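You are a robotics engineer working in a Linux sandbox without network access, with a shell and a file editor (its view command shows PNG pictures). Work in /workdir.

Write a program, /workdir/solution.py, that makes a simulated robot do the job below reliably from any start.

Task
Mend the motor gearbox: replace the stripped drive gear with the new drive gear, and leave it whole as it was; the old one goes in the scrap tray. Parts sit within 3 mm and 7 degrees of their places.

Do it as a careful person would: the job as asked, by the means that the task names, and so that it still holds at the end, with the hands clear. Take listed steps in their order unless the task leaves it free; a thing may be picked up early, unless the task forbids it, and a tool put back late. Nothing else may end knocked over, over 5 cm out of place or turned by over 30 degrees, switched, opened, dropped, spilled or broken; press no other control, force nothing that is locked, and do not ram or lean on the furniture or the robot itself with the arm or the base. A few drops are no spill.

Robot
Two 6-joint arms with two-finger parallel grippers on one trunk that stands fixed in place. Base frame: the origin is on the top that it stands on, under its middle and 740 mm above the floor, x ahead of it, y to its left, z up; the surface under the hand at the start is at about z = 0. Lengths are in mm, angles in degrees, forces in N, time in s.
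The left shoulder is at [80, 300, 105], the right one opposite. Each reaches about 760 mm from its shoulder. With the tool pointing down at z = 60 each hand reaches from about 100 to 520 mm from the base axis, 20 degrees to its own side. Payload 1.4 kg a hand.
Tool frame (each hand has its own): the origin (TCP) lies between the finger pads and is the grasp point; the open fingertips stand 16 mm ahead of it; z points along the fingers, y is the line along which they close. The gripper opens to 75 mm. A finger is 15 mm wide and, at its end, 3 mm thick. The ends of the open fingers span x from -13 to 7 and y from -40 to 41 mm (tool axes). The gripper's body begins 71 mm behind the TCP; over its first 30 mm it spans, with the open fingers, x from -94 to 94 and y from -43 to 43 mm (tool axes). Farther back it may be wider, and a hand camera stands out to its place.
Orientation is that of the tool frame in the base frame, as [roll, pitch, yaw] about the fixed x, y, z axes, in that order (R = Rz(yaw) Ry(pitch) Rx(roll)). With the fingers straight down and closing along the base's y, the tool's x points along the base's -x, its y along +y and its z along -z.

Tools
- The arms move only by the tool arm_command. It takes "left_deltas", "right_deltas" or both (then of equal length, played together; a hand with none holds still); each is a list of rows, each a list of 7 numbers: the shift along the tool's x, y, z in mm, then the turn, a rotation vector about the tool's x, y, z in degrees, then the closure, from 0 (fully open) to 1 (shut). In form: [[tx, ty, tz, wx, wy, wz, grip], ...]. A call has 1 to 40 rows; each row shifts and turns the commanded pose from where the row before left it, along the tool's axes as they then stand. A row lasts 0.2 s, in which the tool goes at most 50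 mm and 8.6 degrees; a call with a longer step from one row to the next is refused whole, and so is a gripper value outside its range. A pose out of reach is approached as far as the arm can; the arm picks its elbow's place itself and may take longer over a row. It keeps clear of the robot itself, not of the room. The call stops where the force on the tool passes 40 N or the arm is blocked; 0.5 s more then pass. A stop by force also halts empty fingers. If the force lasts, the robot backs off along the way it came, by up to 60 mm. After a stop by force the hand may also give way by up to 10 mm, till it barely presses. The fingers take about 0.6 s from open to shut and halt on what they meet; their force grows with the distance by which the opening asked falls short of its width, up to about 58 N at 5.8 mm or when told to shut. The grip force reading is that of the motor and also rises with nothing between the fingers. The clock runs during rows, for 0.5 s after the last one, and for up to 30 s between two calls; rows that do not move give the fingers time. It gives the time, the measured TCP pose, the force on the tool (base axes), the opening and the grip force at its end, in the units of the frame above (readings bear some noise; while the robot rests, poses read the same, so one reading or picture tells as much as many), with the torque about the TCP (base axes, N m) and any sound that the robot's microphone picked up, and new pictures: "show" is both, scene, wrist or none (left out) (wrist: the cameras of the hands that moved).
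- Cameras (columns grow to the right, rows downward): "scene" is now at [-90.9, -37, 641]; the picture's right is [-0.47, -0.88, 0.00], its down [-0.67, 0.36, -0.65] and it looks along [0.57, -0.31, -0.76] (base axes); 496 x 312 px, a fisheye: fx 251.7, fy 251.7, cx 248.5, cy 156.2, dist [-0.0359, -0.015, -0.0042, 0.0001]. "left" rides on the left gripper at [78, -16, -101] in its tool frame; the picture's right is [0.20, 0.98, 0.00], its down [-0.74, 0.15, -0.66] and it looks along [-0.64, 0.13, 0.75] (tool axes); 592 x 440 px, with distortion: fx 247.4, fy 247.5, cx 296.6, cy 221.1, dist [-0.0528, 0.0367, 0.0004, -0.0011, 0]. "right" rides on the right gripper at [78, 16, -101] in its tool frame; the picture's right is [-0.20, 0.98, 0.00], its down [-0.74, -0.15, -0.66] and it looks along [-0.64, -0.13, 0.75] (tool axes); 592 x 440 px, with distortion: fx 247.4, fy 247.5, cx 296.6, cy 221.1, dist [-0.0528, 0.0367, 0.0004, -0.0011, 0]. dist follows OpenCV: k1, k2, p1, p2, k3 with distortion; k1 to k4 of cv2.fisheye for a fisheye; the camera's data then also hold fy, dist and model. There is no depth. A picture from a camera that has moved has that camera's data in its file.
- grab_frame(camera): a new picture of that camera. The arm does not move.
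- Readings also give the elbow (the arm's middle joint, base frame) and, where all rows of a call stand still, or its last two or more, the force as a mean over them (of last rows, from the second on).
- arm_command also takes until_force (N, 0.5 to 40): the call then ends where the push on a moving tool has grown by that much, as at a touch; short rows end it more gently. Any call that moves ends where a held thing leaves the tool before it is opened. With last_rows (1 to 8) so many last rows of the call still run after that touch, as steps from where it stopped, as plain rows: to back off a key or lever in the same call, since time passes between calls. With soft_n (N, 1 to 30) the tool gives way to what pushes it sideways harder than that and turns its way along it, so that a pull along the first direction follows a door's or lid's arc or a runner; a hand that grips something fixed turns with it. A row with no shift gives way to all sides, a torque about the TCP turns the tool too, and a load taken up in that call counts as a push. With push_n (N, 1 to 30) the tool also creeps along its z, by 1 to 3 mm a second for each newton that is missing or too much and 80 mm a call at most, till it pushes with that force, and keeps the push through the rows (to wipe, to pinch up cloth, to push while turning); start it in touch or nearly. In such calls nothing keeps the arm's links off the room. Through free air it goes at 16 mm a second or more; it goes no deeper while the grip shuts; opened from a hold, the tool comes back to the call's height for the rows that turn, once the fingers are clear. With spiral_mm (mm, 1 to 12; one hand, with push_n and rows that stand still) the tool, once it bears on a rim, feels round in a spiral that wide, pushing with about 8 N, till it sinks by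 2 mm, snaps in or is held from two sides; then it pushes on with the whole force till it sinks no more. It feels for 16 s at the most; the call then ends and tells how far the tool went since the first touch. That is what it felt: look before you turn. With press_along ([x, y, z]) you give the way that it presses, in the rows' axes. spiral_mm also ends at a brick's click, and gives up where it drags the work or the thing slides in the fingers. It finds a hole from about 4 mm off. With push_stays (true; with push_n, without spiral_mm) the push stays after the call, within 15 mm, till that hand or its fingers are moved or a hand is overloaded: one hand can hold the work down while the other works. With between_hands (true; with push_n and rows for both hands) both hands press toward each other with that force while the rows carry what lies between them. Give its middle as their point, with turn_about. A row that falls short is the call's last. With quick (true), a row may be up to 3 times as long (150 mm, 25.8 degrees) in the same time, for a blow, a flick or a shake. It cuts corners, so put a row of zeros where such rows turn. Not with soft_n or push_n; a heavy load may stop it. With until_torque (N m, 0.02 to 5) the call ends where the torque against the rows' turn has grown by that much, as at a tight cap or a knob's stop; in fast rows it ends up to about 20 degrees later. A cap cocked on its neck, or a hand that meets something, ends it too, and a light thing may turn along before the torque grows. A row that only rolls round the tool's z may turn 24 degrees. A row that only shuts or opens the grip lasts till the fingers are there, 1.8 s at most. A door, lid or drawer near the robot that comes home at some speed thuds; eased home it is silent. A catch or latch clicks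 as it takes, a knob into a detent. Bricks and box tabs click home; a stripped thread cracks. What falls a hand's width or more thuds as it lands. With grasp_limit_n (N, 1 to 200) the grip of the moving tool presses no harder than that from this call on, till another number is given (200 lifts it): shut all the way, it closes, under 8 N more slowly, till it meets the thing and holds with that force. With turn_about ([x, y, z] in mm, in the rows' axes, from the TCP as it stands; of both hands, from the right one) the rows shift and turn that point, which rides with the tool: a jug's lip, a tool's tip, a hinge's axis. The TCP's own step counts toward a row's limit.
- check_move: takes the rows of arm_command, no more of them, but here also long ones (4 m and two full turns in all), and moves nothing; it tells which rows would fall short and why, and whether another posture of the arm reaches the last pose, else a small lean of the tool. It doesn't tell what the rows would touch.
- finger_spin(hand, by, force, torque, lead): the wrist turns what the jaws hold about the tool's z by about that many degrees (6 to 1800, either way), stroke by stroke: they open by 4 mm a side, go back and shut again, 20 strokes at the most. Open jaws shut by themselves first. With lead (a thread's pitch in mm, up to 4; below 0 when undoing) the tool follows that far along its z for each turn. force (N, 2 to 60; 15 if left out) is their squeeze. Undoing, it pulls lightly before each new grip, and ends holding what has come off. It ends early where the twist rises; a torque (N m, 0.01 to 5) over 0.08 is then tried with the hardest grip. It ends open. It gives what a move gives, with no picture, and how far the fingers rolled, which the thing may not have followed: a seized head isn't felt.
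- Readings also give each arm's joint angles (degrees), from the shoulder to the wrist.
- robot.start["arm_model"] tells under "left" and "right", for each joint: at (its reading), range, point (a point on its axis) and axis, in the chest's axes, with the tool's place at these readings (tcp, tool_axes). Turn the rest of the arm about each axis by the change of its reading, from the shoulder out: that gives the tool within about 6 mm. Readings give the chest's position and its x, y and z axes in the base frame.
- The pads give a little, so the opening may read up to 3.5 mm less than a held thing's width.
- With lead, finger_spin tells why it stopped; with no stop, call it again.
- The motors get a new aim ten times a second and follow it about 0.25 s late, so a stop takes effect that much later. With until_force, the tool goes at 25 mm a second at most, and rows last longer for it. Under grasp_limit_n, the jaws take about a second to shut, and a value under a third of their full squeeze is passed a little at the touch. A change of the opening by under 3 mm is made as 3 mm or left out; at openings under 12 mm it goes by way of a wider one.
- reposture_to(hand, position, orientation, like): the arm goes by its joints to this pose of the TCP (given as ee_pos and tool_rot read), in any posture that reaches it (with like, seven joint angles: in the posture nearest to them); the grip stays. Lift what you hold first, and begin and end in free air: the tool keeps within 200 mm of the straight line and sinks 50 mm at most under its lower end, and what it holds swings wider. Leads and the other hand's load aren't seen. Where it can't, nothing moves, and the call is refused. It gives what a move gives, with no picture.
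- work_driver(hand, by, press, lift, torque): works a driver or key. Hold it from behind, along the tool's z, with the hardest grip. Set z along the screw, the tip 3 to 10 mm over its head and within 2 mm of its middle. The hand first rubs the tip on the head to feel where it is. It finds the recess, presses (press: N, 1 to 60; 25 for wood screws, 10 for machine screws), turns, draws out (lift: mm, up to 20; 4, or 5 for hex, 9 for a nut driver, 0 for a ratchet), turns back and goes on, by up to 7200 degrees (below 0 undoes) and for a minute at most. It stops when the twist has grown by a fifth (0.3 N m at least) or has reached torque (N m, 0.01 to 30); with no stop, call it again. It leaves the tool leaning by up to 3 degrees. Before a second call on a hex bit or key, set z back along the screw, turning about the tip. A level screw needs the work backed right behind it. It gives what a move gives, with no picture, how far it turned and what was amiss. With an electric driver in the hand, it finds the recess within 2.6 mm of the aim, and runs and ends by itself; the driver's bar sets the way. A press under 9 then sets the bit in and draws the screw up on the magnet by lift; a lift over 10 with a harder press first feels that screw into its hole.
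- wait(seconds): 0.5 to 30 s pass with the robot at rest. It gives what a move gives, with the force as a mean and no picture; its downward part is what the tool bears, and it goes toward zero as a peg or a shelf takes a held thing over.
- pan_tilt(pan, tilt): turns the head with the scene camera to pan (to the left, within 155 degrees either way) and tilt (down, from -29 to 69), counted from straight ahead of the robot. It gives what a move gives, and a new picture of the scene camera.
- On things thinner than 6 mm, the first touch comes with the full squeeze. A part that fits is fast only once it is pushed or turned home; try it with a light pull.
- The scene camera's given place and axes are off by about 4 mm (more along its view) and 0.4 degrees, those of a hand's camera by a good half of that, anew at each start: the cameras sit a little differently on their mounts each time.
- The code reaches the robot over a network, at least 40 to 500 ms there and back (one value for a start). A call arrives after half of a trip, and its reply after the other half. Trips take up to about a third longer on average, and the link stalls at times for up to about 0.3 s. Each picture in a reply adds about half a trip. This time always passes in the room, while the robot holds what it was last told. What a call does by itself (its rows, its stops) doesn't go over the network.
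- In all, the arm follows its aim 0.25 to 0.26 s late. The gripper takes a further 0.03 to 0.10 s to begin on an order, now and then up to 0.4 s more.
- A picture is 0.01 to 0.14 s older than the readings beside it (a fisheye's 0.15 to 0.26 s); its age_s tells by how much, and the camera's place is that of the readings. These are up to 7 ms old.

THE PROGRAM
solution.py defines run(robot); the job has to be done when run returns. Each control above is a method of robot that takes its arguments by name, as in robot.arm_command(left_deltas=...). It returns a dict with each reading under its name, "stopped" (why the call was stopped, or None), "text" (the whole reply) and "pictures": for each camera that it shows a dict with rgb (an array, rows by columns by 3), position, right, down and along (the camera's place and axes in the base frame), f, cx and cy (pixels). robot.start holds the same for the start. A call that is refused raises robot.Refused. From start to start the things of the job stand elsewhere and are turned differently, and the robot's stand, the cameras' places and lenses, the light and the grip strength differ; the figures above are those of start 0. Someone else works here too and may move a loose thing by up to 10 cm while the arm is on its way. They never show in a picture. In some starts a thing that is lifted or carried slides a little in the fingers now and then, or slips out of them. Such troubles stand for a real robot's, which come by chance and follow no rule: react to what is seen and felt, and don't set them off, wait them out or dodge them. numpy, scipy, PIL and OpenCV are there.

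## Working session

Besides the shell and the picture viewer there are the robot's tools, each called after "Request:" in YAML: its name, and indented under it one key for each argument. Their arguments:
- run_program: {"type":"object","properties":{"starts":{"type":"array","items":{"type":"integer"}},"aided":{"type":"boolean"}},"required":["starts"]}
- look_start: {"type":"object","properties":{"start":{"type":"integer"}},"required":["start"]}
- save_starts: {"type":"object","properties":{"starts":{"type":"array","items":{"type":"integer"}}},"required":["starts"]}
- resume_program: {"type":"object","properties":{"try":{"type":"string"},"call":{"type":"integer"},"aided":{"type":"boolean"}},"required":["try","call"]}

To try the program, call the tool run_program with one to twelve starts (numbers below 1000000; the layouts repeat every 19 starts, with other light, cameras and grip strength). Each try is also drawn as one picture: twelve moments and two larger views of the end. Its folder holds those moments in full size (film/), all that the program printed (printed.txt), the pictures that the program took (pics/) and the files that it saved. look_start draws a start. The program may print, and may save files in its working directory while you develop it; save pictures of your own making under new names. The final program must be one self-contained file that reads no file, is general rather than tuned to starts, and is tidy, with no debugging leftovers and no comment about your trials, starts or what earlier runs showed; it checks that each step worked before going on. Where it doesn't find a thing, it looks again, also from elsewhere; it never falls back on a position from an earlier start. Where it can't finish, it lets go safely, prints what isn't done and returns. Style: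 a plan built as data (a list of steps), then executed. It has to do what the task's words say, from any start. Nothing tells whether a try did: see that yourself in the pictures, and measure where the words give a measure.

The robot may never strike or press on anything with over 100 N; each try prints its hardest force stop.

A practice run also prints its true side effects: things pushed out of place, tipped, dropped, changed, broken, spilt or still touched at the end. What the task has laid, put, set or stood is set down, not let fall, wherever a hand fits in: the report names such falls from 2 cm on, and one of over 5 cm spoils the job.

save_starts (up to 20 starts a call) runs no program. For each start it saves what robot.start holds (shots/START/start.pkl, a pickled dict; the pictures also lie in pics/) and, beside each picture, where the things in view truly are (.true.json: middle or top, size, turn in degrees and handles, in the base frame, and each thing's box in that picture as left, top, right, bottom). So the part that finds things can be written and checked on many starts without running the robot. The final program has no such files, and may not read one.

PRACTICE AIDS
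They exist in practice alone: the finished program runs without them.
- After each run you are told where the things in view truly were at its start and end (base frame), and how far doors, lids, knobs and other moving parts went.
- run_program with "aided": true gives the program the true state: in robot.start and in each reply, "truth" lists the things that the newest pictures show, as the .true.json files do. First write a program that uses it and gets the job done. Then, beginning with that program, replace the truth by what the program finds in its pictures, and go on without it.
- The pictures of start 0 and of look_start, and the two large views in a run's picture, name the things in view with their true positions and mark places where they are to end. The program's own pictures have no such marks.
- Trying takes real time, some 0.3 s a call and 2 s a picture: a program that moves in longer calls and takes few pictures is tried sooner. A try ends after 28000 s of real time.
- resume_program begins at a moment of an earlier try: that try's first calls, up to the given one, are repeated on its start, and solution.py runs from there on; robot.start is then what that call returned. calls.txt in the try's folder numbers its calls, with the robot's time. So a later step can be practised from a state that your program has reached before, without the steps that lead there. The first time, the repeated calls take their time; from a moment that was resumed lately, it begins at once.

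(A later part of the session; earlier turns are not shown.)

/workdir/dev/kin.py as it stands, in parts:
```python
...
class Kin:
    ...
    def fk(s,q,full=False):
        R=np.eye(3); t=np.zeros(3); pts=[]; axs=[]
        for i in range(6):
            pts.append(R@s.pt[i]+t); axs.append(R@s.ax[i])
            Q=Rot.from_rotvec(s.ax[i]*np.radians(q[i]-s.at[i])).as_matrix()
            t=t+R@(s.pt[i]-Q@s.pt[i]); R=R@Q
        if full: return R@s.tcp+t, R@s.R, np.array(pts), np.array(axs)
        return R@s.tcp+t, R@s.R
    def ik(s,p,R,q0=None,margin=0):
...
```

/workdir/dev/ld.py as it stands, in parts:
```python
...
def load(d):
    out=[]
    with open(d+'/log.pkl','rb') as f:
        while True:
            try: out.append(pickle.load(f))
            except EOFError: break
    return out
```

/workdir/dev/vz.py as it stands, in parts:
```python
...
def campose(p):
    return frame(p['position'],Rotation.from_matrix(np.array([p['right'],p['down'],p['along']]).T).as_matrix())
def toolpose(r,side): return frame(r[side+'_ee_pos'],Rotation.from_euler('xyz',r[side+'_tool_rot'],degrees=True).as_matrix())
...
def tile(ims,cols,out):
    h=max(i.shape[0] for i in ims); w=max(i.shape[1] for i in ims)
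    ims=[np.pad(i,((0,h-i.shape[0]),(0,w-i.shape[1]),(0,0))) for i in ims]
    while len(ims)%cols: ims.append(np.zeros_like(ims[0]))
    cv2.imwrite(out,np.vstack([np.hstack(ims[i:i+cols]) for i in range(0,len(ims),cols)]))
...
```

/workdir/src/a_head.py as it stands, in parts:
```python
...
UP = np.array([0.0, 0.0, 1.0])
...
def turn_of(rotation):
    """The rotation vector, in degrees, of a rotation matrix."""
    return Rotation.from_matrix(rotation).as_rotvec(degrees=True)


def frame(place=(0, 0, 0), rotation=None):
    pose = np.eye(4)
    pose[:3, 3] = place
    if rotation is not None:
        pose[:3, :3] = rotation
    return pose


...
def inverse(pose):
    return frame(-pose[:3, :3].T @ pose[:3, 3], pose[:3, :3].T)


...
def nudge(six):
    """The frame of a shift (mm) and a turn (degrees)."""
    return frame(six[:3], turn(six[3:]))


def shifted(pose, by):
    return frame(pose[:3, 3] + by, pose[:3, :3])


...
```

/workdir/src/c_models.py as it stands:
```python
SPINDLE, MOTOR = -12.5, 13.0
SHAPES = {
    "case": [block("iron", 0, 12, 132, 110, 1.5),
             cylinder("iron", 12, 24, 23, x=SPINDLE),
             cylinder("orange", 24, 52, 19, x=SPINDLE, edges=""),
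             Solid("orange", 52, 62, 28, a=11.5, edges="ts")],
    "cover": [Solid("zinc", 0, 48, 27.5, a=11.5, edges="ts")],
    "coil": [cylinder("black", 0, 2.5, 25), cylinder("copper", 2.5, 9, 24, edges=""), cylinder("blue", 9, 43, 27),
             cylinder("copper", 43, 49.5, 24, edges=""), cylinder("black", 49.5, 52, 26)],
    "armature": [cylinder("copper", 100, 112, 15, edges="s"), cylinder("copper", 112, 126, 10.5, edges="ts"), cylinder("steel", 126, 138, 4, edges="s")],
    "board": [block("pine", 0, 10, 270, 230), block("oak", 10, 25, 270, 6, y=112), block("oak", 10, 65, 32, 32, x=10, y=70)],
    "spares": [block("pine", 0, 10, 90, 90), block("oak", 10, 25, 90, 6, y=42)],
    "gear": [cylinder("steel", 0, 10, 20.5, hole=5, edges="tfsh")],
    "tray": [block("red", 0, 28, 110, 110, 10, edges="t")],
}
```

```bash
cd /workdir/dev; export OMP_NUM_THREADS=1; cat > k2.py <<'E'
from vz import *; import pickle,sys
from kin import Kin
from scipy.optimize import least_squares
D=pickle.load(open('ba1.pkl','rb'))
MN={'left':frame((78,-16,-99.5),Rotation.from_euler('xyz',[-41.05,0,78.28],degrees=True).as_matrix()),'right':frame((78,16,-99.5),Rotation.from_euler('xyz',[-41.05,0,101.72],degrees=True).as_matrix())}
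idx=[0,1,3,4,5,6]
for run in ('003_start2','004_start0','004_start5','004_start14'):
  st=pickle.load(open('../shots/%s/start.pkl'%run.split('start')[1],'rb'))
  for side in ('left','right'):
    K=Kin(st['arm_model'][side],np.array(st['chest position'])); S=[d for d in D if d[0]==run and d[3]==side and (d[2]!='step' or d[1]==16)]
    def fkf(q): p,R=K.fk(q); return frame(p,R)
    Q=[np.array(d[4][side+'_joint angles'])[idx] for d in S]; T=[toolpose(d[4],side) for d in S]
    def grav(q):
        p,R,pts,axs=K.fk(q,True)
        m=[(pts[1]+pts[2])/2,(pts[2]+pts[3])/2,pts[4],p-R[:,2]*100]; w=[1.3,1.0,0.6,0.8]; first=[1,2,3,5]
        return np.array([sum(wi*9.81e-3*np.cross(mi-pts[j],-UP)@axs[j] for mi,wi,f in zip(m,w,first) if f>=j) for j in range(6)])
    Gv=[grav(q) for q in Q]
    def model(x,q,g):
        dq=x[:6].copy(); dq[1:4]+=x[12:15]*g[1:4]
        return shifted(fkf(q+dq),x[15:18])@inverse(fkf(q))
    def errs(x):
        out=[]
        for d,q,t,g in zip(S,Q,T,Gv):
            E=inverse(model(x,q,g)@t@MN[side]@nudge(x[6:12]))@d[6]; out.append(np.r_[E[:3,3],turn_of(E[:3,:3])])
        return np.array(out)
    Ls=[np.linalg.cholesky(np.linalg.inv(d[7]*2+np.diag([.3,.3,.3,.1,.1,.1])**2)).T for d in S]
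    f=lambda x:np.r_[np.concatenate([l@e for l,e in zip(Ls,errs(x))]),x[:6]/3,x[6:9]/1.5,x[9:12]/.3,x[12:15]/.3,x[15:]/20]
    s=least_squares(f,np.zeros(18)); x=s.x; C=np.linalg.inv(s.jac.T@s.jac)
    q0=np.array(st[side+'_joint angles'])[idx]; H=model(x,q0,grav(q0))@fkf(q0)
    print(run,side,'dq',x[:6],'mount',x[6:12],'flex',x[12:15],'shift',x[15:],'±',np.sqrt(np.diag(C))[15:],'\n     rms',errs(x).std(0),'home err',H[:3,3]-fkf(q0)[:3,3],turn_of(H[:3,:3]@fkf(q0)[:3,:3].T), 'start pos',st[side+'_ee_pos'],st[side+'_tool_rot'])
E
python k2.py
```

```text
003_start2 left dq [-0.63  0.41 -0.75 -2.97 -4.02 -0.48] mount [-0.28 -0.84 -2.18 -0.36  0.94  0.87] flex [-0.01  0.07  0.81] shift [-14.44   3.11   1.76] ± [0.27 0.47 1.69] 
     rms [1.14 1.22 0.74 0.26 0.31 0.26] home err [ 0.41 -4.49 -0.49] [-4.03 -3.2   0.15] start pos [394.4, 295.7, 117.5] [-179.6, -1.5, 179.9]
003_start2 right dq [ 0.22 -0.7  -0.04 -1.96  2.77 -0.4 ] mount [ 1.14  2.04  1.43  0.2  -0.02 -0.14] flex [ 0.02  0.13 -0.08] shift [-6.9   3.4  -0.16] ± [0.61 0.62 1.29] 
     rms [0.32 0.77 0.4  0.19 0.08 0.11] home err [-1.04 -3.63 -0.54] [-2.75 -1.95  0.64] start pos [396.7, -295.6, 121.7] [179.5, -1.7, 179.8]
004_start0 left dq [-0.18  0.23  0.17 -4.12 -0.34  1.49] mount [-2.5   0.46  1.62  0.45 -0.17  0.12] flex [-0.05 -0.15  0.24] shift [-20.17   2.15   0.23] ± [0.25 0.27 1.13] 
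     rms [1.67 0.77 0.53 0.15 0.27 0.3 ] home err [-0.62  0.97  0.71] [-0.43 -4.85  1.66] start pos [398.7, 295.7, 120.3] [-179.6, -0.5, -180.0]
004_start0 right dq [ 0.06 -0.13 -0.71  0.98  1.14  2.07] mount [ 0.64  1.11 -2.22 -0.47 -0.15 -0.18] flex [0.07 0.12 0.39] shift [3.74 0.84 1.1 ] ± [1.18 1.13 1.36] 
     rms [0.6  0.55 0.3  0.12 0.17 0.09] home err [ 0.67 -0.54  0.03] [-1.23  1.19 -1.96] start pos [397.0, -296.2, 120.6] [179.7, -1.7, -180.0]
004_start5 left dq [-0.06  0.16 -0.8   0.7   0.6  -1.87] mount [ 0.84 -0.62 -1.47  0.43  0.38  0.29] flex [ 0.07  0.21 -0.09] shift [ 4.13 -0.81  0.71] ± [0.25 0.27 1.1 ] 
     rms [1.42 0.79 0.92 0.19 0.25 0.48] home err [ 0.74  2.72 -2.95] [ 0.55  1.54 -1.83] start pos [397.2, 296.4, 114.7] [-179.7, -0.9, -179.9]
004_start5 right dq [ 0.32  1.28 -0.9   2.03  1.21  3.56] mount [ 1.25 -2.06 -3.34 -0.13 -0.1  -0.21] flex [-0.02  0.14  0.41] shift [ 9.14 -2.77  3.41] ± [1.02 0.94 1.3 ] 
     rms [0.39 0.69 0.41 0.25 0.17 0.15] home err [ 2.34 -1.79  0.04] [-1.42  2.79 -3.18] start pos [398.0, -296.4, 120.1] [179.7, -1.4, -179.4]
004_start14 left dq [-0.74  0.28 -0.38  0.03 -0.99  0.76] mount [-2.9  -2.8  -3.16  0.28 -0.06  0.3 ] flex [0.01 0.12 0.29] shift [0.22 1.98 4.51] ± [0.3  0.32 1.11] 
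     rms [1.61 1.03 0.81 0.31 0.26 0.44] home err [-0.24  2.87  1.86] [-0.97  0.54  1.52] start pos [396.3, 295.7, 115.0] [-179.7, -1.0, 180.0]
004_start14 right dq [ 0.51  3.2  -0.88 -1.55  1.35  0.87] mount [-0.74 -3.07 -4.11 -0.2  -0.38 -0.28] flex [-0.15  0.09  0.28] shift [-4.49 -4.22 10.36] ± [1.19 1.13 1.41] 
     rms [0.56 0.89 0.49 0.3  0.25 0.21] home err [ 4.44 -4.35 -0.69] [-1.38 -0.08 -0.32] start pos [397.1, -296.1, 120.6] [179.6, -1.7, 179.9]
```

```bash
cd /workdir/dev; export OMP_NUM_THREADS=1; cat > t.py <<'E'
from vz import *; import pickle
from kin import Kin
idx=[0,1,3,4,5,6]
f=lambda a,p=2:' '.join('%6.*f'%(p,v) for v in a)
for run in ('004_start0','004_start5'):
    L=load('../runs/'+run); st=L[0][1]
    side='left'; K=Kin(st['arm_model'][side],np.array(st['chest position'])); last=np.array(st[side+'_joint angles'])[idx]
    print(run)
    for tag,r in L[1:48]:
        q=np.array(r[side+'_joint angles'])[idx]; T=toolpose(r,side)
        qr,e=K.ik(T[:3,3],T[:3,:3],q); qc,e=K.ik(*r['cmd'],q)
        print('%6s'%tag,'dcmd',f(qc-last,1),'| err',f(qr-qc),'| ik-read',f(qr-q),'|F',f(r[side+'_contact_force'],1)); last=qc
E
python t.py
```

```text
004_start0
 board dcmd  -33.4  -28.6   31.7   -5.7    0.4   -0.5 | err   0.48   0.57  -0.50  -0.26   0.24   0.87 | ik-read  -0.03   0.01   0.04  -0.04  -0.07  -0.03 |F    1.9    0.3    0.3
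 board dcmd    4.1   10.0   -3.5   -6.5    0.1  -25.9 | err  -0.24  -0.49   0.68   0.24   0.11   0.36 | ik-read  -0.01  -0.00   0.00  -0.06   0.05  -0.00 |F   -1.3    0.0   -0.6
 board dcmd   -9.8  -19.1   27.0  -15.8   -1.1   50.3 | err   0.19  -0.43  -1.41   0.18  -1.24  -0.36 | ik-read  -0.12   0.12  -0.09   0.05  -0.03  -0.07 |F    0.8    0.5    5.4
 board dcmd    5.7  -15.3   -0.9   -3.9    1.0  -24.4 | err   0.06   0.07   0.62   0.31   0.52   0.39 | ik-read  -0.06   0.06   0.02  -0.08  -0.09  -0.01 |F   -0.3    0.8   -0.7
 board dcmd    0.0   16.8  -31.9   25.2    0.0    0.0 | err  -0.11  -0.53   0.73  -0.19  -0.17   0.07 | ik-read  -0.03   0.04  -0.12  -0.03  -0.08  -0.03 |F   -1.5    0.2   -1.7
 board dcmd   -0.0    3.3   -7.3   -5.9   -0.0   -0.0 | err   0.03  -0.32   0.66   0.46   0.16  -0.25 | ik-read  -0.09   0.01  -0.02  -0.09  -0.05  -0.05 |F   -0.9   -0.3   -0.9
 board dcmd    1.7   -4.9   17.3    3.3   -4.7  -17.8 | err  -0.08   0.09  -0.14  -0.44   0.25   0.73 | ik-read  -0.13  -0.01  -0.01  -0.06  -0.03  -0.03 |F    1.0    0.1    1.3
    gb dcmd   63.5    4.2   -3.4   -1.6    4.7   17.8 | err  -0.26   0.05  -0.23   0.98  -0.16  -0.24 | ik-read  -0.05  -0.00   0.01  -0.02  -0.07  -0.04 |F    0.3    1.0   -0.3
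    gb dcmd    0.0   13.3    0.8   -4.1    0.0   -0.0 | err  -0.11  -0.46  -0.44   0.60  -0.00   0.00 | ik-read  -0.00  -0.04   0.04  -0.01  -0.01   0.00 |F   -0.4    0.6    0.0
    gb dcmd    9.4  -15.6   11.5  -13.0   12.0   27.1 | err  -0.40   0.51  -0.51   0.20  -0.50  -0.31 | ik-read   0.01   0.03  -0.02  -0.02   0.06   0.04 |F    0.6    0.2   -0.6
    gb dcmd  -18.8   -0.0   -2.3    2.3  -23.9  -54.1 | err   0.37  -0.13   0.26  -0.33   0.38   0.74 | ik-read  -0.03  -0.02   0.09  -0.07   0.00  -0.01 |F   -1.8    0.3   -0.9
    gb dcmd    9.4  -11.6    4.9  -11.2   12.0   27.1 | err  -0.30   0.74  -0.87   0.43  -0.45  -0.07 | ik-read  -0.09  -0.01   0.01  -0.10  -0.07  -0.07 |F    1.7   -0.4    0.4
    gb dcmd    0.0   13.3  -30.3   26.9    0.0    0.0 | err  -0.13  -0.46   0.76  -0.40  -0.06  -0.10 | ik-read  -0.02  -0.09   0.17  -0.09   0.04  -0.00 |F   -0.1    0.2   -1.7
    gb dcmd   -0.0   15.5  -17.1    3.6   -0.0    0.0 | err   0.17  -0.39   0.40  -0.21   0.19   0.16 | ik-read  -0.02   0.06  -0.10   0.13  -0.02  -0.04 |F   -2.2    0.5   -1.6
    gb dcmd    4.3  -14.4   17.6   -0.1    1.8  -21.1 | err   0.04   0.86  -1.04  -0.47  -0.20   0.56 | ik-read   0.04  -0.03   0.05  -0.01  -0.00   0.05 |F    1.3   -0.6    1.5
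  step dcmd   -4.3   -3.3   18.8  -15.6   -1.8   21.1 | err   0.49   0.40  -0.60   0.40   0.63   0.28 | ik-read   0.00   0.05  -0.01   0.05   0.02   0.08 |F    0.2   -0.5    0.8
  step dcmd   -0.0    0.2   -0.2   -0.0   -0.0   -0.0 | err   0.22   0.28  -0.48   0.30   0.21   0.03 | ik-read  -0.06   0.05  -0.06   0.01   0.01  -0.07 |F   -1.0    0.7    0.4
  step dcmd   -0.0    0.2   -0.2   -0.0   -0.0   -0.0 | err   0.24   0.06  -0.30   0.34   0.26   0.14 | ik-read  -0.05   0.05  -0.06   0.01  -0.04  -0.07 |F    0.3    0.0    0.3
  step dcmd   -0.0    0.2   -0.2   -0.0   -0.0   -0.0 | err   0.24  -0.04  -0.15   0.40   0.26   0.14 | ik-read  -0.05   0.06   0.02   0.02  -0.04  -0.06 |F   -0.2    0.1    0.2
  step dcmd   -0.0    0.4   -0.4   -0.1    0.0   -0.0 | err   0.31  -0.24   0.17   0.57   0.29   0.20 | ik-read   0.02  -0.01  -0.02   0.02  -0.02  -0.00 |F   -0.6    0.8   -1.3
  step dcmd    0.0   -0.2    0.2    0.0    0.0    0.0 | err   0.29  -0.13   0.10   0.43   0.28   0.18 | ik-read  -0.00  -0.11   0.09  -0.08  -0.02  -0.02 |F   -0.7    0.4    0.0
  step dcmd    0.0   -0.2    0.2    0.0    0.0    0.0 | err   0.27   0.11  -0.09   0.39   0.28   0.17 | ik-read  -0.02  -0.09   0.08   0.01  -0.03  -0.03 |F   -1.3   -0.6   -0.2
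  step dcmd   -0.0   -0.2    0.2    0.0   -0.0    0.0 | err  -0.06   0.33  -0.25   0.32   0.08  -0.04 | ik-read  -0.14   0.02  -0.01  -0.01  -0.12  -0.14 |F   -0.6   -0.3    0.0
  step dcmd    0.0   -0.4    0.3    0.1   -0.0    0.0 | err   0.01   0.53  -0.59   0.26   0.21   0.02 | ik-read  -0.08  -0.02   0.00   0.01   0.00  -0.08 |F    0.4   -0.9    1.2
  step dcmd    0.0   -0.4    0.3    0.1   -0.0    0.0 | err   0.05   0.63  -0.71   0.08   0.23   0.06 | ik-read  -0.03  -0.04   0.02  -0.08   0.02  -0.04 |F    0.4   -1.0    0.6
  step dcmd   -0.0    0.4   -0.3   -0.1   -0.0   -0.0 | err   0.04   0.31  -0.48   0.27   0.22   0.05 | ik-read  -0.05   0.07  -0.09   0.02   0.02  -0.05 |F    0.5    0.1   -0.4
  step dcmd   -0.2    0.0   -0.0    0.0   -0.1   -0.2 | err   0.04   0.26  -0.44   0.28   0.16   0.14 | ik-read   0.02   0.01  -0.05   0.03  -0.04   0.03 |F   -0.6   -1.5   -0.6
  step dcmd   -0.2    0.0   -0.0    0.0   -0.1   -0.2 | err  -0.01   0.27  -0.47   0.30   0.14   0.09 | ik-read  -0.05   0.03  -0.09   0.05  -0.06  -0.12 |F   -0.1    0.1   -0.7
  step dcmd   -0.2    0.0   -0.0    0.0   -0.1   -0.2 | err  -0.03   0.28  -0.45   0.27   0.14   0.08 | ik-read  -0.10   0.04  -0.07   0.03  -0.06  -0.14 |F   -0.7   -1.0    0.1
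  step dcmd   -0.5    0.0   -0.0    0.0   -0.2   -0.4 | err   0.02   0.23  -0.41   0.28   0.20   0.21 | ik-read  -0.01  -0.00   0.07   0.04   0.01  -0.03 |F   -0.1    0.0    0.6
  step dcmd    0.2   -0.0    0.0   -0.0    0.1    0.2 | err  -0.14   0.23  -0.41   0.28   0.09  -0.03 | ik-read  -0.04  -0.01  -0.03   0.04  -0.10  -0.05 |F    0.9    0.0    0.0
  step dcmd    0.2   -0.0    0.0   -0.0    0.1    0.2 | err  -0.14   0.27  -0.47   0.30   0.05  -0.12 | ik-read  -0.01   0.03  -0.09   0.05  -0.05   0.06 |F    0.0    0.3   -0.9
  step dcmd    0.2   -0.0    0.0   -0.0    0.1    0.2 | err  -0.27   0.28  -0.48   0.30  -0.01  -0.23 | ik-read  -0.01   0.04  -0.09   0.05  -0.01   0.05 |F    0.5    0.6    0.4
  step dcmd    0.5   -0.0    0.0   -0.0    0.2    0.4 | err  -0.34   0.22  -0.39   0.26  -0.18  -0.38 | ik-read  -0.03  -0.02   0.00   0.02   0.01  -0.09 |F    0.0    0.1    0.4
  step dcmd    0.5    0.0   -0.0   -0.0    0.2    0.4 | err  -0.36   0.22  -0.39   0.26  -0.39  -0.41 | ik-read  -0.10  -0.02  -0.00   0.01  -0.00   0.00 |F    0.0    0.9    0.1
  step dcmd   -0.5   -0.0    0.0    0.0   -0.2   -0.4 | err  -0.03   0.22  -0.36   0.24  -0.21  -0.01 | ik-read  -0.02  -0.02   0.03  -0.01  -0.01  -0.02 |F    0.1    0.5    0.1
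  step dcmd    0.0    0.0   -0.3    0.2    0.0    0.0 | err   0.00   0.19  -0.13   0.04  -0.19   0.01 | ik-read  -0.09  -0.03   0.01   0.02  -0.00   0.01 |F    0.2   -0.1   -0.2
  step dcmd   -0.0    0.0   -0.3    0.2   -0.0   -0.0 | err  -0.02   0.20   0.07  -0.17  -0.20  -0.01 | ik-read  -0.01   0.01  -0.05   0.03  -0.01  -0.01 |F    0.9    0.4   -0.4
  step dcmd    0.0    0.0   -0.3    0.2    0.0    0.0 | err   0.04   0.13   0.26  -0.39  -0.18   0.05 | ik-read   0.05  -0.03  -0.00  -0.07   0.01   0.04 |F   -0.4    0.3   -0.1
  step dcmd    0.0    0.1   -0.5    0.4    0.0    0.0 | err   0.04   0.12   0.09  -0.31  -0.22  -0.04 | ik-read  -0.05   0.02   0.01  -0.04  -0.03  -0.04 |F   -1.3    0.7   -1.4
  step dcmd   -0.0   -0.0    0.3   -0.2   -0.0   -0.0 | err  -0.08   0.14  -0.14  -0.11  -0.23  -0.06 | ik-read  -0.07   0.02   0.04  -0.06  -0.04  -0.06 |F    0.4    0.2   -0.5
  step dcmd   -0.0   -0.0    0.3   -0.2    0.0   -0.0 | err  -0.01   0.19  -0.40   0.11  -0.20   0.00 | ik-read  -0.00   0.03   0.03  -0.06  -0.01  -0.00 |F   -0.4    0.6    0.3
  step dcmd   -0.0   -0.0    0.3   -0.2   -0.0   -0.0 | err  -0.05   0.26  -0.69   0.33  -0.18   0.05 | ik-read   0.06   0.08  -0.01   0.03   0.02   0.05 |F    0.6   -0.4    1.2
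  step dcmd    0.0   -0.1    0.5   -0.4    0.0    0.0 | err  -0.09   0.32  -1.06   0.74  -0.19   0.02 | ik-read  -0.08   0.07  -0.07   0.09   0.00   0.02 |F   -0.3   -1.5    0.4
  step dcmd   -0.0   -0.1    0.5   -0.4   -0.0    0.0 | err   0.04   0.37  -0.87   0.70  -0.18   0.05 | ik-read   0.05   0.07  -0.08   0.11   0.02   0.05 |F    0.6    0.2    1.3
  step dcmd   -0.0    0.1   -0.5    0.4   -0.0    0.0 | err   0.00   0.30  -0.38   0.28  -0.19   0.01 | ik-read   0.01   0.05  -0.09   0.03  -0.00   0.01 |F   -0.3    0.3   -0.8
     x dcmd  -38.5    7.5  -12.2    9.8   -2.1   -5.9 | err   0.35  -0.39   0.42  -0.36   0.33   0.43 | ik-read  -0.03   0.09  -0.07   0.06  -0.03   0.03 |F   -0.5    0.8   -1.0
004_start5
 board dcmd  -25.3  -21.9   23.6   -4.6    0.3   -0.5 | err   0.22   0.67  -0.54   0.17   0.30   0.12 | ik-read   0.01   0.00   0.02  -0.02   0.00   0.01 |F    1.2    0.8   -0.5
 board dcmd    3.8   10.0   -4.7   -5.3    0.1  -26.2 | err  -0.25  -0.56   0.58   0.05  -0.07   0.05 | ik-read  -0.00   0.00   0.04  -0.06  -0.04  -0.00 |F   -1.6   -1.3   -1.2
 board dcmd   -8.8  -18.8   29.0  -18.2   -1.0   51.3 | err  -0.21  -1.85  -2.09   0.57  -1.50  -0.28 | ik-read  -0.12   0.02   0.09  -0.04  -0.07  -0.01 |F   -2.4    1.4    9.0
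 board dcmd    5.0  -15.0    0.7   -5.7    0.9  -25.1 | err  -0.16   0.21  -0.31   0.61   0.31   0.20 | ik-read   0.03   0.05  -0.00   0.05   0.01  -0.01 |F    0.0    0.1   -0.5
 board dcmd    0.0   16.0  -33.3   27.3    0.0    0.0 | err  -0.15  -0.88   1.03  -0.45   0.15   0.14 | ik-read  -0.05  -0.02  -0.04   0.06  -0.05  -0.07 |F   -1.7   -0.6   -1.6
 board dcmd   -0.0    3.3   -7.8   -5.5   -0.0   -0.0 | err   0.07  -0.67   0.73   0.34   0.13   0.06 | ik-read  -0.03  -0.02   0.11  -0.09   0.03   0.05 |F   -0.6   -0.3    0.0
 board dcmd    1.5   -4.8   17.8    2.8   -4.7  -18.0 | err  -0.14   0.13  -0.25  -0.18   0.29   0.27 | ik-read   0.01  -0.05   0.10  -0.00   0.06   0.00 |F    0.8    1.1    0.4
    gb dcmd   57.5   -7.4    6.2    0.5    4.7   17.9 | err   0.26  -0.15   0.12   0.34   0.02   0.07 | ik-read  -0.03  -0.07   0.15  -0.08   0.02  -0.04 |F    0.0    1.2   -1.3
    gb dcmd    0.0   13.2    2.1   -5.4    0.0    0.0 | err  -0.01  -1.44  -0.84   0.78  -0.12  -0.20 | ik-read  -0.00  -0.11   0.11  -0.09  -0.02  -0.11 |F   -2.0    0.7    4.3
    gb dcmd   10.4  -15.7   10.0  -11.3   12.3   28.0 | err  -0.35   0.20  -0.30   0.17  -0.51  -0.47 | ik-read  -0.04  -0.03   0.10  -0.01  -0.07  -0.08 |F   -0.4    1.1   -0.1
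    gb dcmd  -20.8    0.0   -2.3    2.3  -24.7  -56.0 | err   0.49  -0.29   0.52  -0.44   0.63   0.60 | ik-read   0.01  -0.09   0.12  -0.06  -0.02  -0.01 |F   -0.7   -0.2   -0.6
    gb dcmd   10.4  -11.7    3.9  -10.3   12.3   28.0 | err   0.14   0.44  -0.67   0.83  -0.09  -0.11 | ik-read   0.05   0.01   0.04  -0.04   0.01  -0.02 |F    0.1   -0.2    0.0
    gb dcmd    0.0   13.8  -29.5   25.6    0.0    0.0 | err  -0.12  -0.61   0.92  -0.61  -0.10  -0.17 | ik-read  -0.00  -0.02   0.17  -0.14  -0.00   0.02 |F   -0.9   -0.3   -0.9
    gb dcmd    0.0   14.9  -15.0    2.1   -0.0    0.0 | err   0.21  -0.21   0.19  -0.28   0.17  -0.06 | ik-read   0.03   0.02   0.09  -0.01   0.06   0.03 |F   -0.1    1.2   -1.5
    gb dcmd    4.8  -13.9   15.6    1.4    2.0  -20.7 | err   0.31   0.35  -0.13  -0.49   0.01   0.65 | ik-read  -0.03  -0.05   0.12  -0.06   0.01  -0.05 |F    0.8   -0.1    0.5
  step dcmd   -4.8   -3.5   18.8  -15.3   -2.0   20.7 | err   0.18   0.34  -0.38   0.24   0.23  -0.37 | ik-read  -0.01  -0.11   0.06  -0.05   0.03   0.02 |F    0.7   -0.5    1.4
  step dcmd   -0.0    0.2   -0.2   -0.1    0.0    0.0 | err   0.18   0.07  -0.10   0.23   0.17  -0.27 | ik-read  -0.10  -0.06   0.09  -0.03  -0.03  -0.08 |F    0.2    0.9    1.0
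  step dcmd   -0.0    0.2   -0.2   -0.1   -0.0   -0.0 | err   0.19  -0.15   0.06   0.29   0.17  -0.27 | ik-read  -0.10  -0.06   0.09  -0.03  -0.03  -0.08 |F   -0.2   -0.1    0.7
  step dcmd    0.0    0.2   -0.2   -0.1   -0.0    0.0 | err   0.11  -0.38   0.25   0.23   0.18  -0.25 | ik-read   0.02  -0.08   0.12  -0.04  -0.02   0.03 |F    0.2   -0.2    0.3
  step dcmd   -0.0    0.4   -0.3   -0.1   -0.0   -0.0 | err   0.10  -0.46   0.54   0.23   0.18  -0.26 | ik-read   0.01  -0.03   0.10  -0.07  -0.02   0.03 |F   -0.6    0.2   -0.4
  step dcmd   -0.0   -0.2    0.2    0.1    0.0   -0.0 | err   0.14  -0.27   0.37   0.19   0.15  -0.32 | ik-read  -0.05  -0.05   0.09  -0.04  -0.05  -0.13 |F   -0.1    0.9    0.4
  step dcmd    0.0   -0.2    0.2    0.1    0.0    0.0 | err   0.19  -0.04   0.21   0.13   0.18  -0.27 | ik-read   0.00  -0.04   0.09  -0.05  -0.03  -0.08 |F   -0.8   -0.5    0.6
  step dcmd    0.0   -0.2    0.2    0.1   -0.0    0.0 | err   0.11   0.17   0.06   0.07   0.19  -0.25 | ik-read   0.02  -0.04   0.09  -0.05  -0.02  -0.06 |F   -0.4   -0.2    0.4
  step dcmd    0.0   -0.4    0.3    0.1    0.0    0.0 | err   0.19   0.40  -0.24  -0.06   0.18  -0.26 | ik-read   0.01  -0.05   0.10  -0.05  -0.02  -0.07 |F    1.4   -0.5   -0.2
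  step dcmd   -0.0   -0.4    0.3    0.1    0.0    0.0 | err   0.11   0.32  -0.45  -0.18   0.18  -0.25 | ik-read   0.02   0.05   0.09  -0.04  -0.02  -0.06 |F    0.7   -0.6    0.4
  step dcmd   -0.0    0.4   -0.3   -0.1   -0.0   -0.0 | err   0.17  -0.09  -0.13  -0.07   0.17  -0.28 | ik-read  -0.01  -0.04   0.10  -0.06  -0.03  -0.09 |F    0.7   -0.1    0.7
  step dcmd   -0.3   -0.0    0.0   -0.0   -0.1   -0.2 | err   0.33  -0.10  -0.13  -0.07   0.28  -0.05 | ik-read  -0.01  -0.05   0.11  -0.06   0.07  -0.09 |F   -0.2    0.3    0.3
  step dcmd   -0.3    0.0   -0.0    0.0   -0.1   -0.2 | err   0.07  -0.15  -0.07  -0.08   0.19  -0.02 | ik-read  -0.03  -0.10   0.07  -0.07  -0.03   0.01 |F    0.6   -1.4    0.5
  step dcmd   -0.3    0.0   -0.0   -0.0   -0.1   -0.2 | err   0.30  -0.17  -0.06  -0.08   0.29   0.19 | ik-read  -0.05  -0.11   0.07  -0.06  -0.03  -0.00 |F    0.0   -1.3    0.6
  step dcmd   -0.5    0.0   -0.0    0.0   -0.2   -0.5 | err   0.28  -0.16  -0.04  -0.10   0.28   0.17 | ik-read  -0.07  -0.10   0.09  -0.09  -0.06  -0.08 |F    0.5   -0.8    0.2
  step dcmd    0.3   -0.0    0.0    0.0    0.1    0.2 | err   0.04  -0.16  -0.04  -0.10   0.22   0.05 | ik-read  -0.06  -0.10   0.09  -0.09  -0.01   0.02 |F    0.8    0.2   -0.3
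  step dcmd    0.3   -0.0    0.0   -0.0    0.1    0.2 | err  -0.09  -0.15  -0.05  -0.10   0.08  -0.25 | ik-read  -0.04  -0.09   0.09  -0.09  -0.04  -0.05 |F    0.3   -0.5    0.0
  step dcmd    0.3   -0.0    0.0   -0.0    0.1    0.2 | err  -0.09  -0.13  -0.09  -0.09   0.08  -0.25 | ik-read   0.02  -0.07   0.05  -0.08   0.07  -0.01 |F   -0.1   -0.1    0.2
  step dcmd    0.5   -0.0    0.0   -0.0    0.2    0.5 | err  -0.20  -0.16  -0.06  -0.07  -0.11  -0.43 | ik-read   0.02  -0.11   0.07  -0.06  -0.01  -0.05 |F    0.7   -0.2   -0.1
  step dcmd    0.5    0.0   -0.0   -0.0    0.2    0.5 | err  -0.13  -0.14  -0.08  -0.08  -0.28  -0.38 | ik-read  -0.02  -0.08   0.06  -0.07  -0.06  -0.03 |F    0.0   -0.2    0.5
  step dcmd   -0.5   -0.0    0.0    0.0   -0.2   -0.5 | err   0.06  -0.14  -0.01  -0.15  -0.11  -0.03 | ik-read  -0.03  -0.09   0.13  -0.14  -0.01  -0.04 |F   -0.2    0.3   -0.4
  step dcmd    0.0    0.0   -0.3    0.2   -0.0    0.0 | err   0.06  -0.17   0.24  -0.37  -0.11  -0.03 | ik-read  -0.03  -0.09   0.13  -0.14  -0.01  -0.04 |F    0.3    0.2    0.0
  step dcmd    0.0    0.0   -0.3    0.2   -0.0    0.0 | err   0.06  -0.16   0.44  -0.48  -0.11  -0.02 | ik-read  -0.02  -0.04   0.07  -0.03  -0.01  -0.03 |F   -0.9    0.0   -1.0
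  step dcmd   -0.0    0.0   -0.3    0.2   -0.0   -0.0 | err   0.23  -0.20   0.63  -0.52  -0.08   0.04 | ik-read   0.04  -0.05   0.11  -0.05   0.02   0.03 |F    0.0    0.1   -1.2
  step dcmd   -0.0    0.1   -0.5    0.4   -0.0   -0.0 | err   0.23  -0.26   0.47  -0.40  -0.08   0.04 | ik-read  -0.06  -0.04   0.03  -0.09  -0.08   0.03 |F   -0.7    1.5   -1.2
  step dcmd    0.0   -0.0    0.3   -0.2   -0.0    0.0 | err   0.10  -0.19   0.12  -0.12  -0.09   0.01 | ik-read  -0.09  -0.00   0.04  -0.03   0.00   0.00 |F   -0.5    0.1    0.2
  step dcmd   -0.0   -0.0    0.3   -0.2    0.0   -0.0 | err   0.10  -0.16  -0.14   0.10  -0.09   0.01 | ik-read  -0.09  -0.00   0.04  -0.03   0.00   0.00 |F    1.0   -0.9    0.1
  step dcmd    0.0   -0.0    0.3   -0.2    0.0    0.0 | err   0.11  -0.16  -0.28   0.23  -0.09   0.03 | ik-read  -0.07  -0.04   0.05  -0.02   0.01   0.01 |F   -0.2    0.1   -0.2
  step dcmd    0.0   -0.1    0.5   -0.4    0.0    0.0 | err   0.09  -0.10  -0.45   0.35  -0.10   0.00 | ik-read  -0.00  -0.05  -0.01   0.07  -0.00  -0.01 |F    0.0   -0.6    1.0
  step dcmd   -0.0   -0.1    0.5   -0.4    0.0   -0.0 | err   0.11  -0.02  -0.29   0.40  -0.09   0.02 | ik-read   0.02  -0.02   0.05  -0.03   0.01   0.01 |F    0.4    0.5    1.5
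  step dcmd   -0.0    0.1   -0.5    0.4    0.0   -0.0 | err   0.17  -0.06   0.20  -0.04  -0.11  -0.01 | ik-read  -0.02  -0.01   0.04  -0.03  -0.01  -0.02 |F   -0.1   -0.7    0.4
     x dcmd  -40.3   12.7  -16.1    8.5   -2.1   -5.9 | err  -0.07  -0.52   0.64  -0.54   0.10  -0.15 | ik-read  -0.04  -0.08   0.13  -0.05  -0.04  -0.04 |F   -1.4   -0.1   -0.1
```

```bash
cd /workdir/dev; export OMP_NUM_THREADS=1; cat grid.py; cat > t.py <<'E'
from vz import *; import pickle
ims=[]
for n,side in ((0,'left'),(5,'left'),(0,'right')):
    st=pickle.load(open(f'../shots/{n}/start.pkl','rb')); p=st['pictures'][side]
    im=(255*(p['rgb'][::-1,::-1,::-1]/255.)**0.55).astype(np.uint8)
    ims.append(cv2.resize(im[40:290,90:520],None,fx=3,fy=3,interpolation=cv2.INTER_CUBIC))
    print(p['f'],p['fy'],p['cx'],p['cy'],p['dist'],st[side+'_grip_width'])
tile(ims[:2],1,'/tmp/a.png')
for n in range(19):
    st=pickle.load(open(f'../shots/{n}/start.pkl','rb'))
    for side in ('left','right'):
        p=st['pictures'][side]; M=inverse(toolpose(st,side))@campose(p)
        print(n,side,M[:3,3],Rotation.from_matrix(M[:3,:3]).as_euler('xyz',degrees=True),round(p['f'],1),round(p['cx'],1),round(p['cy'],1),p['dist'][:2],st[side+'_grip_width'])
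E
python t.py
```

```text
import sys, numpy as np, cv2
# grid.py out scale gamma file:x0,y0,x1,y1 ... upright coordinates with tick grid
out=sys.argv[1]; sc=float(sys.argv[2]); g=float(sys.argv[3]); ims=[]
for a in sys.argv[4:]:
    f,b=a.split(':'); x0,y0,x1,y1=map(int,b.split(','))
    im=cv2.imread(f)
    if 'scene' not in f: im=im[::-1,::-1]
    im=cv2.resize(im[y0:y1,x0:x1],None,fx=sc,fy=sc,interpolation=cv2.INTER_CUBIC)
    im=(255*(im/255.)**g).astype(np.uint8)
    for x in range((x0+19)//20*20,x1,20):
        cv2.putText(im,str(x),(int((x-x0+.5)*sc)-12,12),0,0.4,(0,0,255),1)
        for y in range((y0+19)//20*20,y1,20):
            cv2.circle(im,(int((x-x0+.5)*sc),int((y-y0+.5)*sc)),1,(0,0,255),-1)
    for y in range((y0+19)//20*20,y1,20): cv2.putText(im,str(y),(0,int((y-y0+.5)*sc)+4),0,0.4,(0,0,255),1)
    ims.append(im)
h=max(i.shape[0] for i in ims)
cv2.imwrite(out,np.hstack([np.pad(i,((0,h-i.shape[0]),(0,4),(0,0))) for i in ims]))
247.4 247.5 296.6 221.1 [-0.05  0.04  0.   -0.    0.  ] 75.0
247.4 247.5 296.6 221.1 [-0.05  0.04  0.   -0.    0.  ] 75.0
247.4 247.5 296.6 221.1 [-0.05  0.04  0.   -0.    0.  ] 75.0
0 left [ 78.17 -16.6  -99.51] [-41.07   0.06  78.24] 247.4 296.6 221.1 [-0.05  0.04] 75.0
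0 right [ 78.78  17.22 -99.22] [-41.08   0.09 101.61] 247.4 296.6 221.1 [-0.05  0.04] 75.0
1 left [ 78.28 -16.39 -99.36] [-41.15  -0.04  78.3 ] 247.4 296.6 221.1 [-0.05  0.04] 75.1
1 right [ 77.36  16.73 -99.53] [-41.08   0.   101.73] 247.4 296.6 221.1 [-0.05  0.04] 75.1
2 left [ 78.2  -15.93 -99.38] [-41.06   0.07  78.22] 247.4 296.6 221.1 [-0.05  0.04] 74.9
2 right [ 77.24  15.41 -99.42] [-41.07   0.02 101.68] 247.4 296.6 221.1 [-0.05  0.04] 74.9
3 left [ 78.33 -16.1  -99.74] [-41.    -0.04  78.26] 247.4 296.6 221.1 [-0.05  0.04] 74.9
3 right [ 77.16  16.3  -99.63] [-41.02  -0.07 101.66] 247.4 296.6 221.1 [-0.05  0.04] 74.9
4 left [ 78.23 -15.98 -99.73] [-41.07  -0.03  78.37] 247.4 296.6 221.1 [-0.05  0.04] 75.1
4 right [ 78.47  15.09 -99.58] [-41.09  -0.05 101.75] 247.4 296.6 221.1 [-0.05  0.04] 75.1
5 left [ 78.6  -16.19 -99.29] [-41.     0.07  78.29] 247.4 296.6 221.1 [-0.05  0.04] 75.0
5 right [ 76.59  16.3  -99.17] [-40.91   0.04 101.72] 247.4 296.6 221.1 [-0.05  0.04] 75.0
6 left [ 78.08 -16.06 -99.54] [-41.1   -0.03  78.22] 247.4 296.6 221.1 [-0.05  0.04] 75.0
6 right [ 77.96  15.28 -99.31] [-41.08  -0.02 101.68] 247.4 296.6 221.1 [-0.05  0.04] 75.0
7 left [ 77.83 -16.35 -99.44] [-40.96  -0.03  78.28] 247.4 296.6 221.1 [-0.05  0.04] 74.9
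7 right [ 79.1   16.06 -99.16] [-41.02  -0.04 101.74] 247.4 296.6 221.1 [-0.05  0.04] 74.9
8 left [ 77.78 -15.89 -99.71] [-41.    -0.07  78.29] 247.4 296.6 221.1 [-0.05  0.04] 75.0
8 right [ 77.74  15.59 -99.49] [-41.1   -0.07 101.74] 247.4 296.6 221.1 [-0.05  0.04] 75.0
9 left [ 77.76 -15.79 -99.64] [-40.99  -0.    78.31] 247.4 296.6 221.1 [-0.05  0.04] 75.1
9 right [ 78.32  15.16 -99.62] [-41.01   0.02 101.68] 247.4 296.6 221.1 [-0.05  0.04] 75.1
10 left [ 77.88 -16.42 -99.6 ] [-41.01  -0.07  78.37] 247.4 296.6 221.1 [-0.05  0.04] 74.9
10 right [ 79.15  15.98 -98.98] [-40.98  -0.12 101.72] 247.4 296.6 221.1 [-0.05  0.04] 74.9
11 left [ 77.92 -16.79 -99.24] [-40.95   0.03  78.24] 247.4 296.6 221.1 [-0.05  0.04] 75.0
11 right [ 78.6   17.15 -99.29] [-41.     0.03 101.62] 247.4 296.6 221.1 [-0.05  0.04] 75.0
12 left [ 77.89 -16.29 -99.21] [-40.96  -0.09  78.2 ] 247.4 296.6 221.1 [-0.05  0.04] 74.9
12 right [ 78.74  17.48 -99.35] [-40.97  -0.04 101.7 ] 247.4 296.6 221.1 [-0.05  0.04] 74.9
13 left [ 77.35 -16.02 -99.58] [-41.05   0.01  78.22] 247.4 296.6 221.1 [-0.05  0.04] 74.9
13 right [ 79.16  16.32 -99.71] [-41.05   0.   101.7 ] 247.4 296.6 221.1 [-0.05  0.04] 74.9
14 left [ 78.14 -16.32 -99.07] [-41.05  -0.07  78.25] 247.4 296.6 221.1 [-0.05  0.04] 74.9
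14 right [ 78.31  17.26 -99.2 ] [-41.05  -0.04 101.65] 247.4 296.6 221.1 [-0.05  0.04] 74.9
15 left [ 78.35 -15.79 -99.24] [-41.15  -0.02  78.35] 247.4 296.6 221.1 [-0.05  0.04] 75.0
15 right [ 77.27  15.82 -99.76] [-41.11   0.09 101.78] 247.4 296.6 221.1 [-0.05  0.04] 75.0
16 left [ 78.75 -16.2  -99.73] [-41.14   0.06  78.37] 247.4 296.6 221.1 [-0.05  0.04] 75.0
16 right [ 77.71  17.23 -99.11] [-41.05   0.13 101.74] 247.4 296.6 221.1 [-0.05  0.04] 75.0
17 left [ 78.32 -16.26 -99.31] [-41.07   0.    78.31] 247.4 296.6 221.1 [-0.05  0.04] 75.0
17 right [ 77.41  16.95 -99.52] [-41.04  -0.   101.7 ] 247.4 296.6 221.1 [-0.05  0.04] 75.0
18 left [ 78.25 -16.02 -99.77] [-40.99  -0.1   78.24] 247.4 296.6 221.1 [-0.05  0.04] 75.1
18 right [ 77.34  16.49 -99.49] [-41.08  -0.09 101.65] 247.4 296.6 221.1 [-0.05  0.04] 75.1
```

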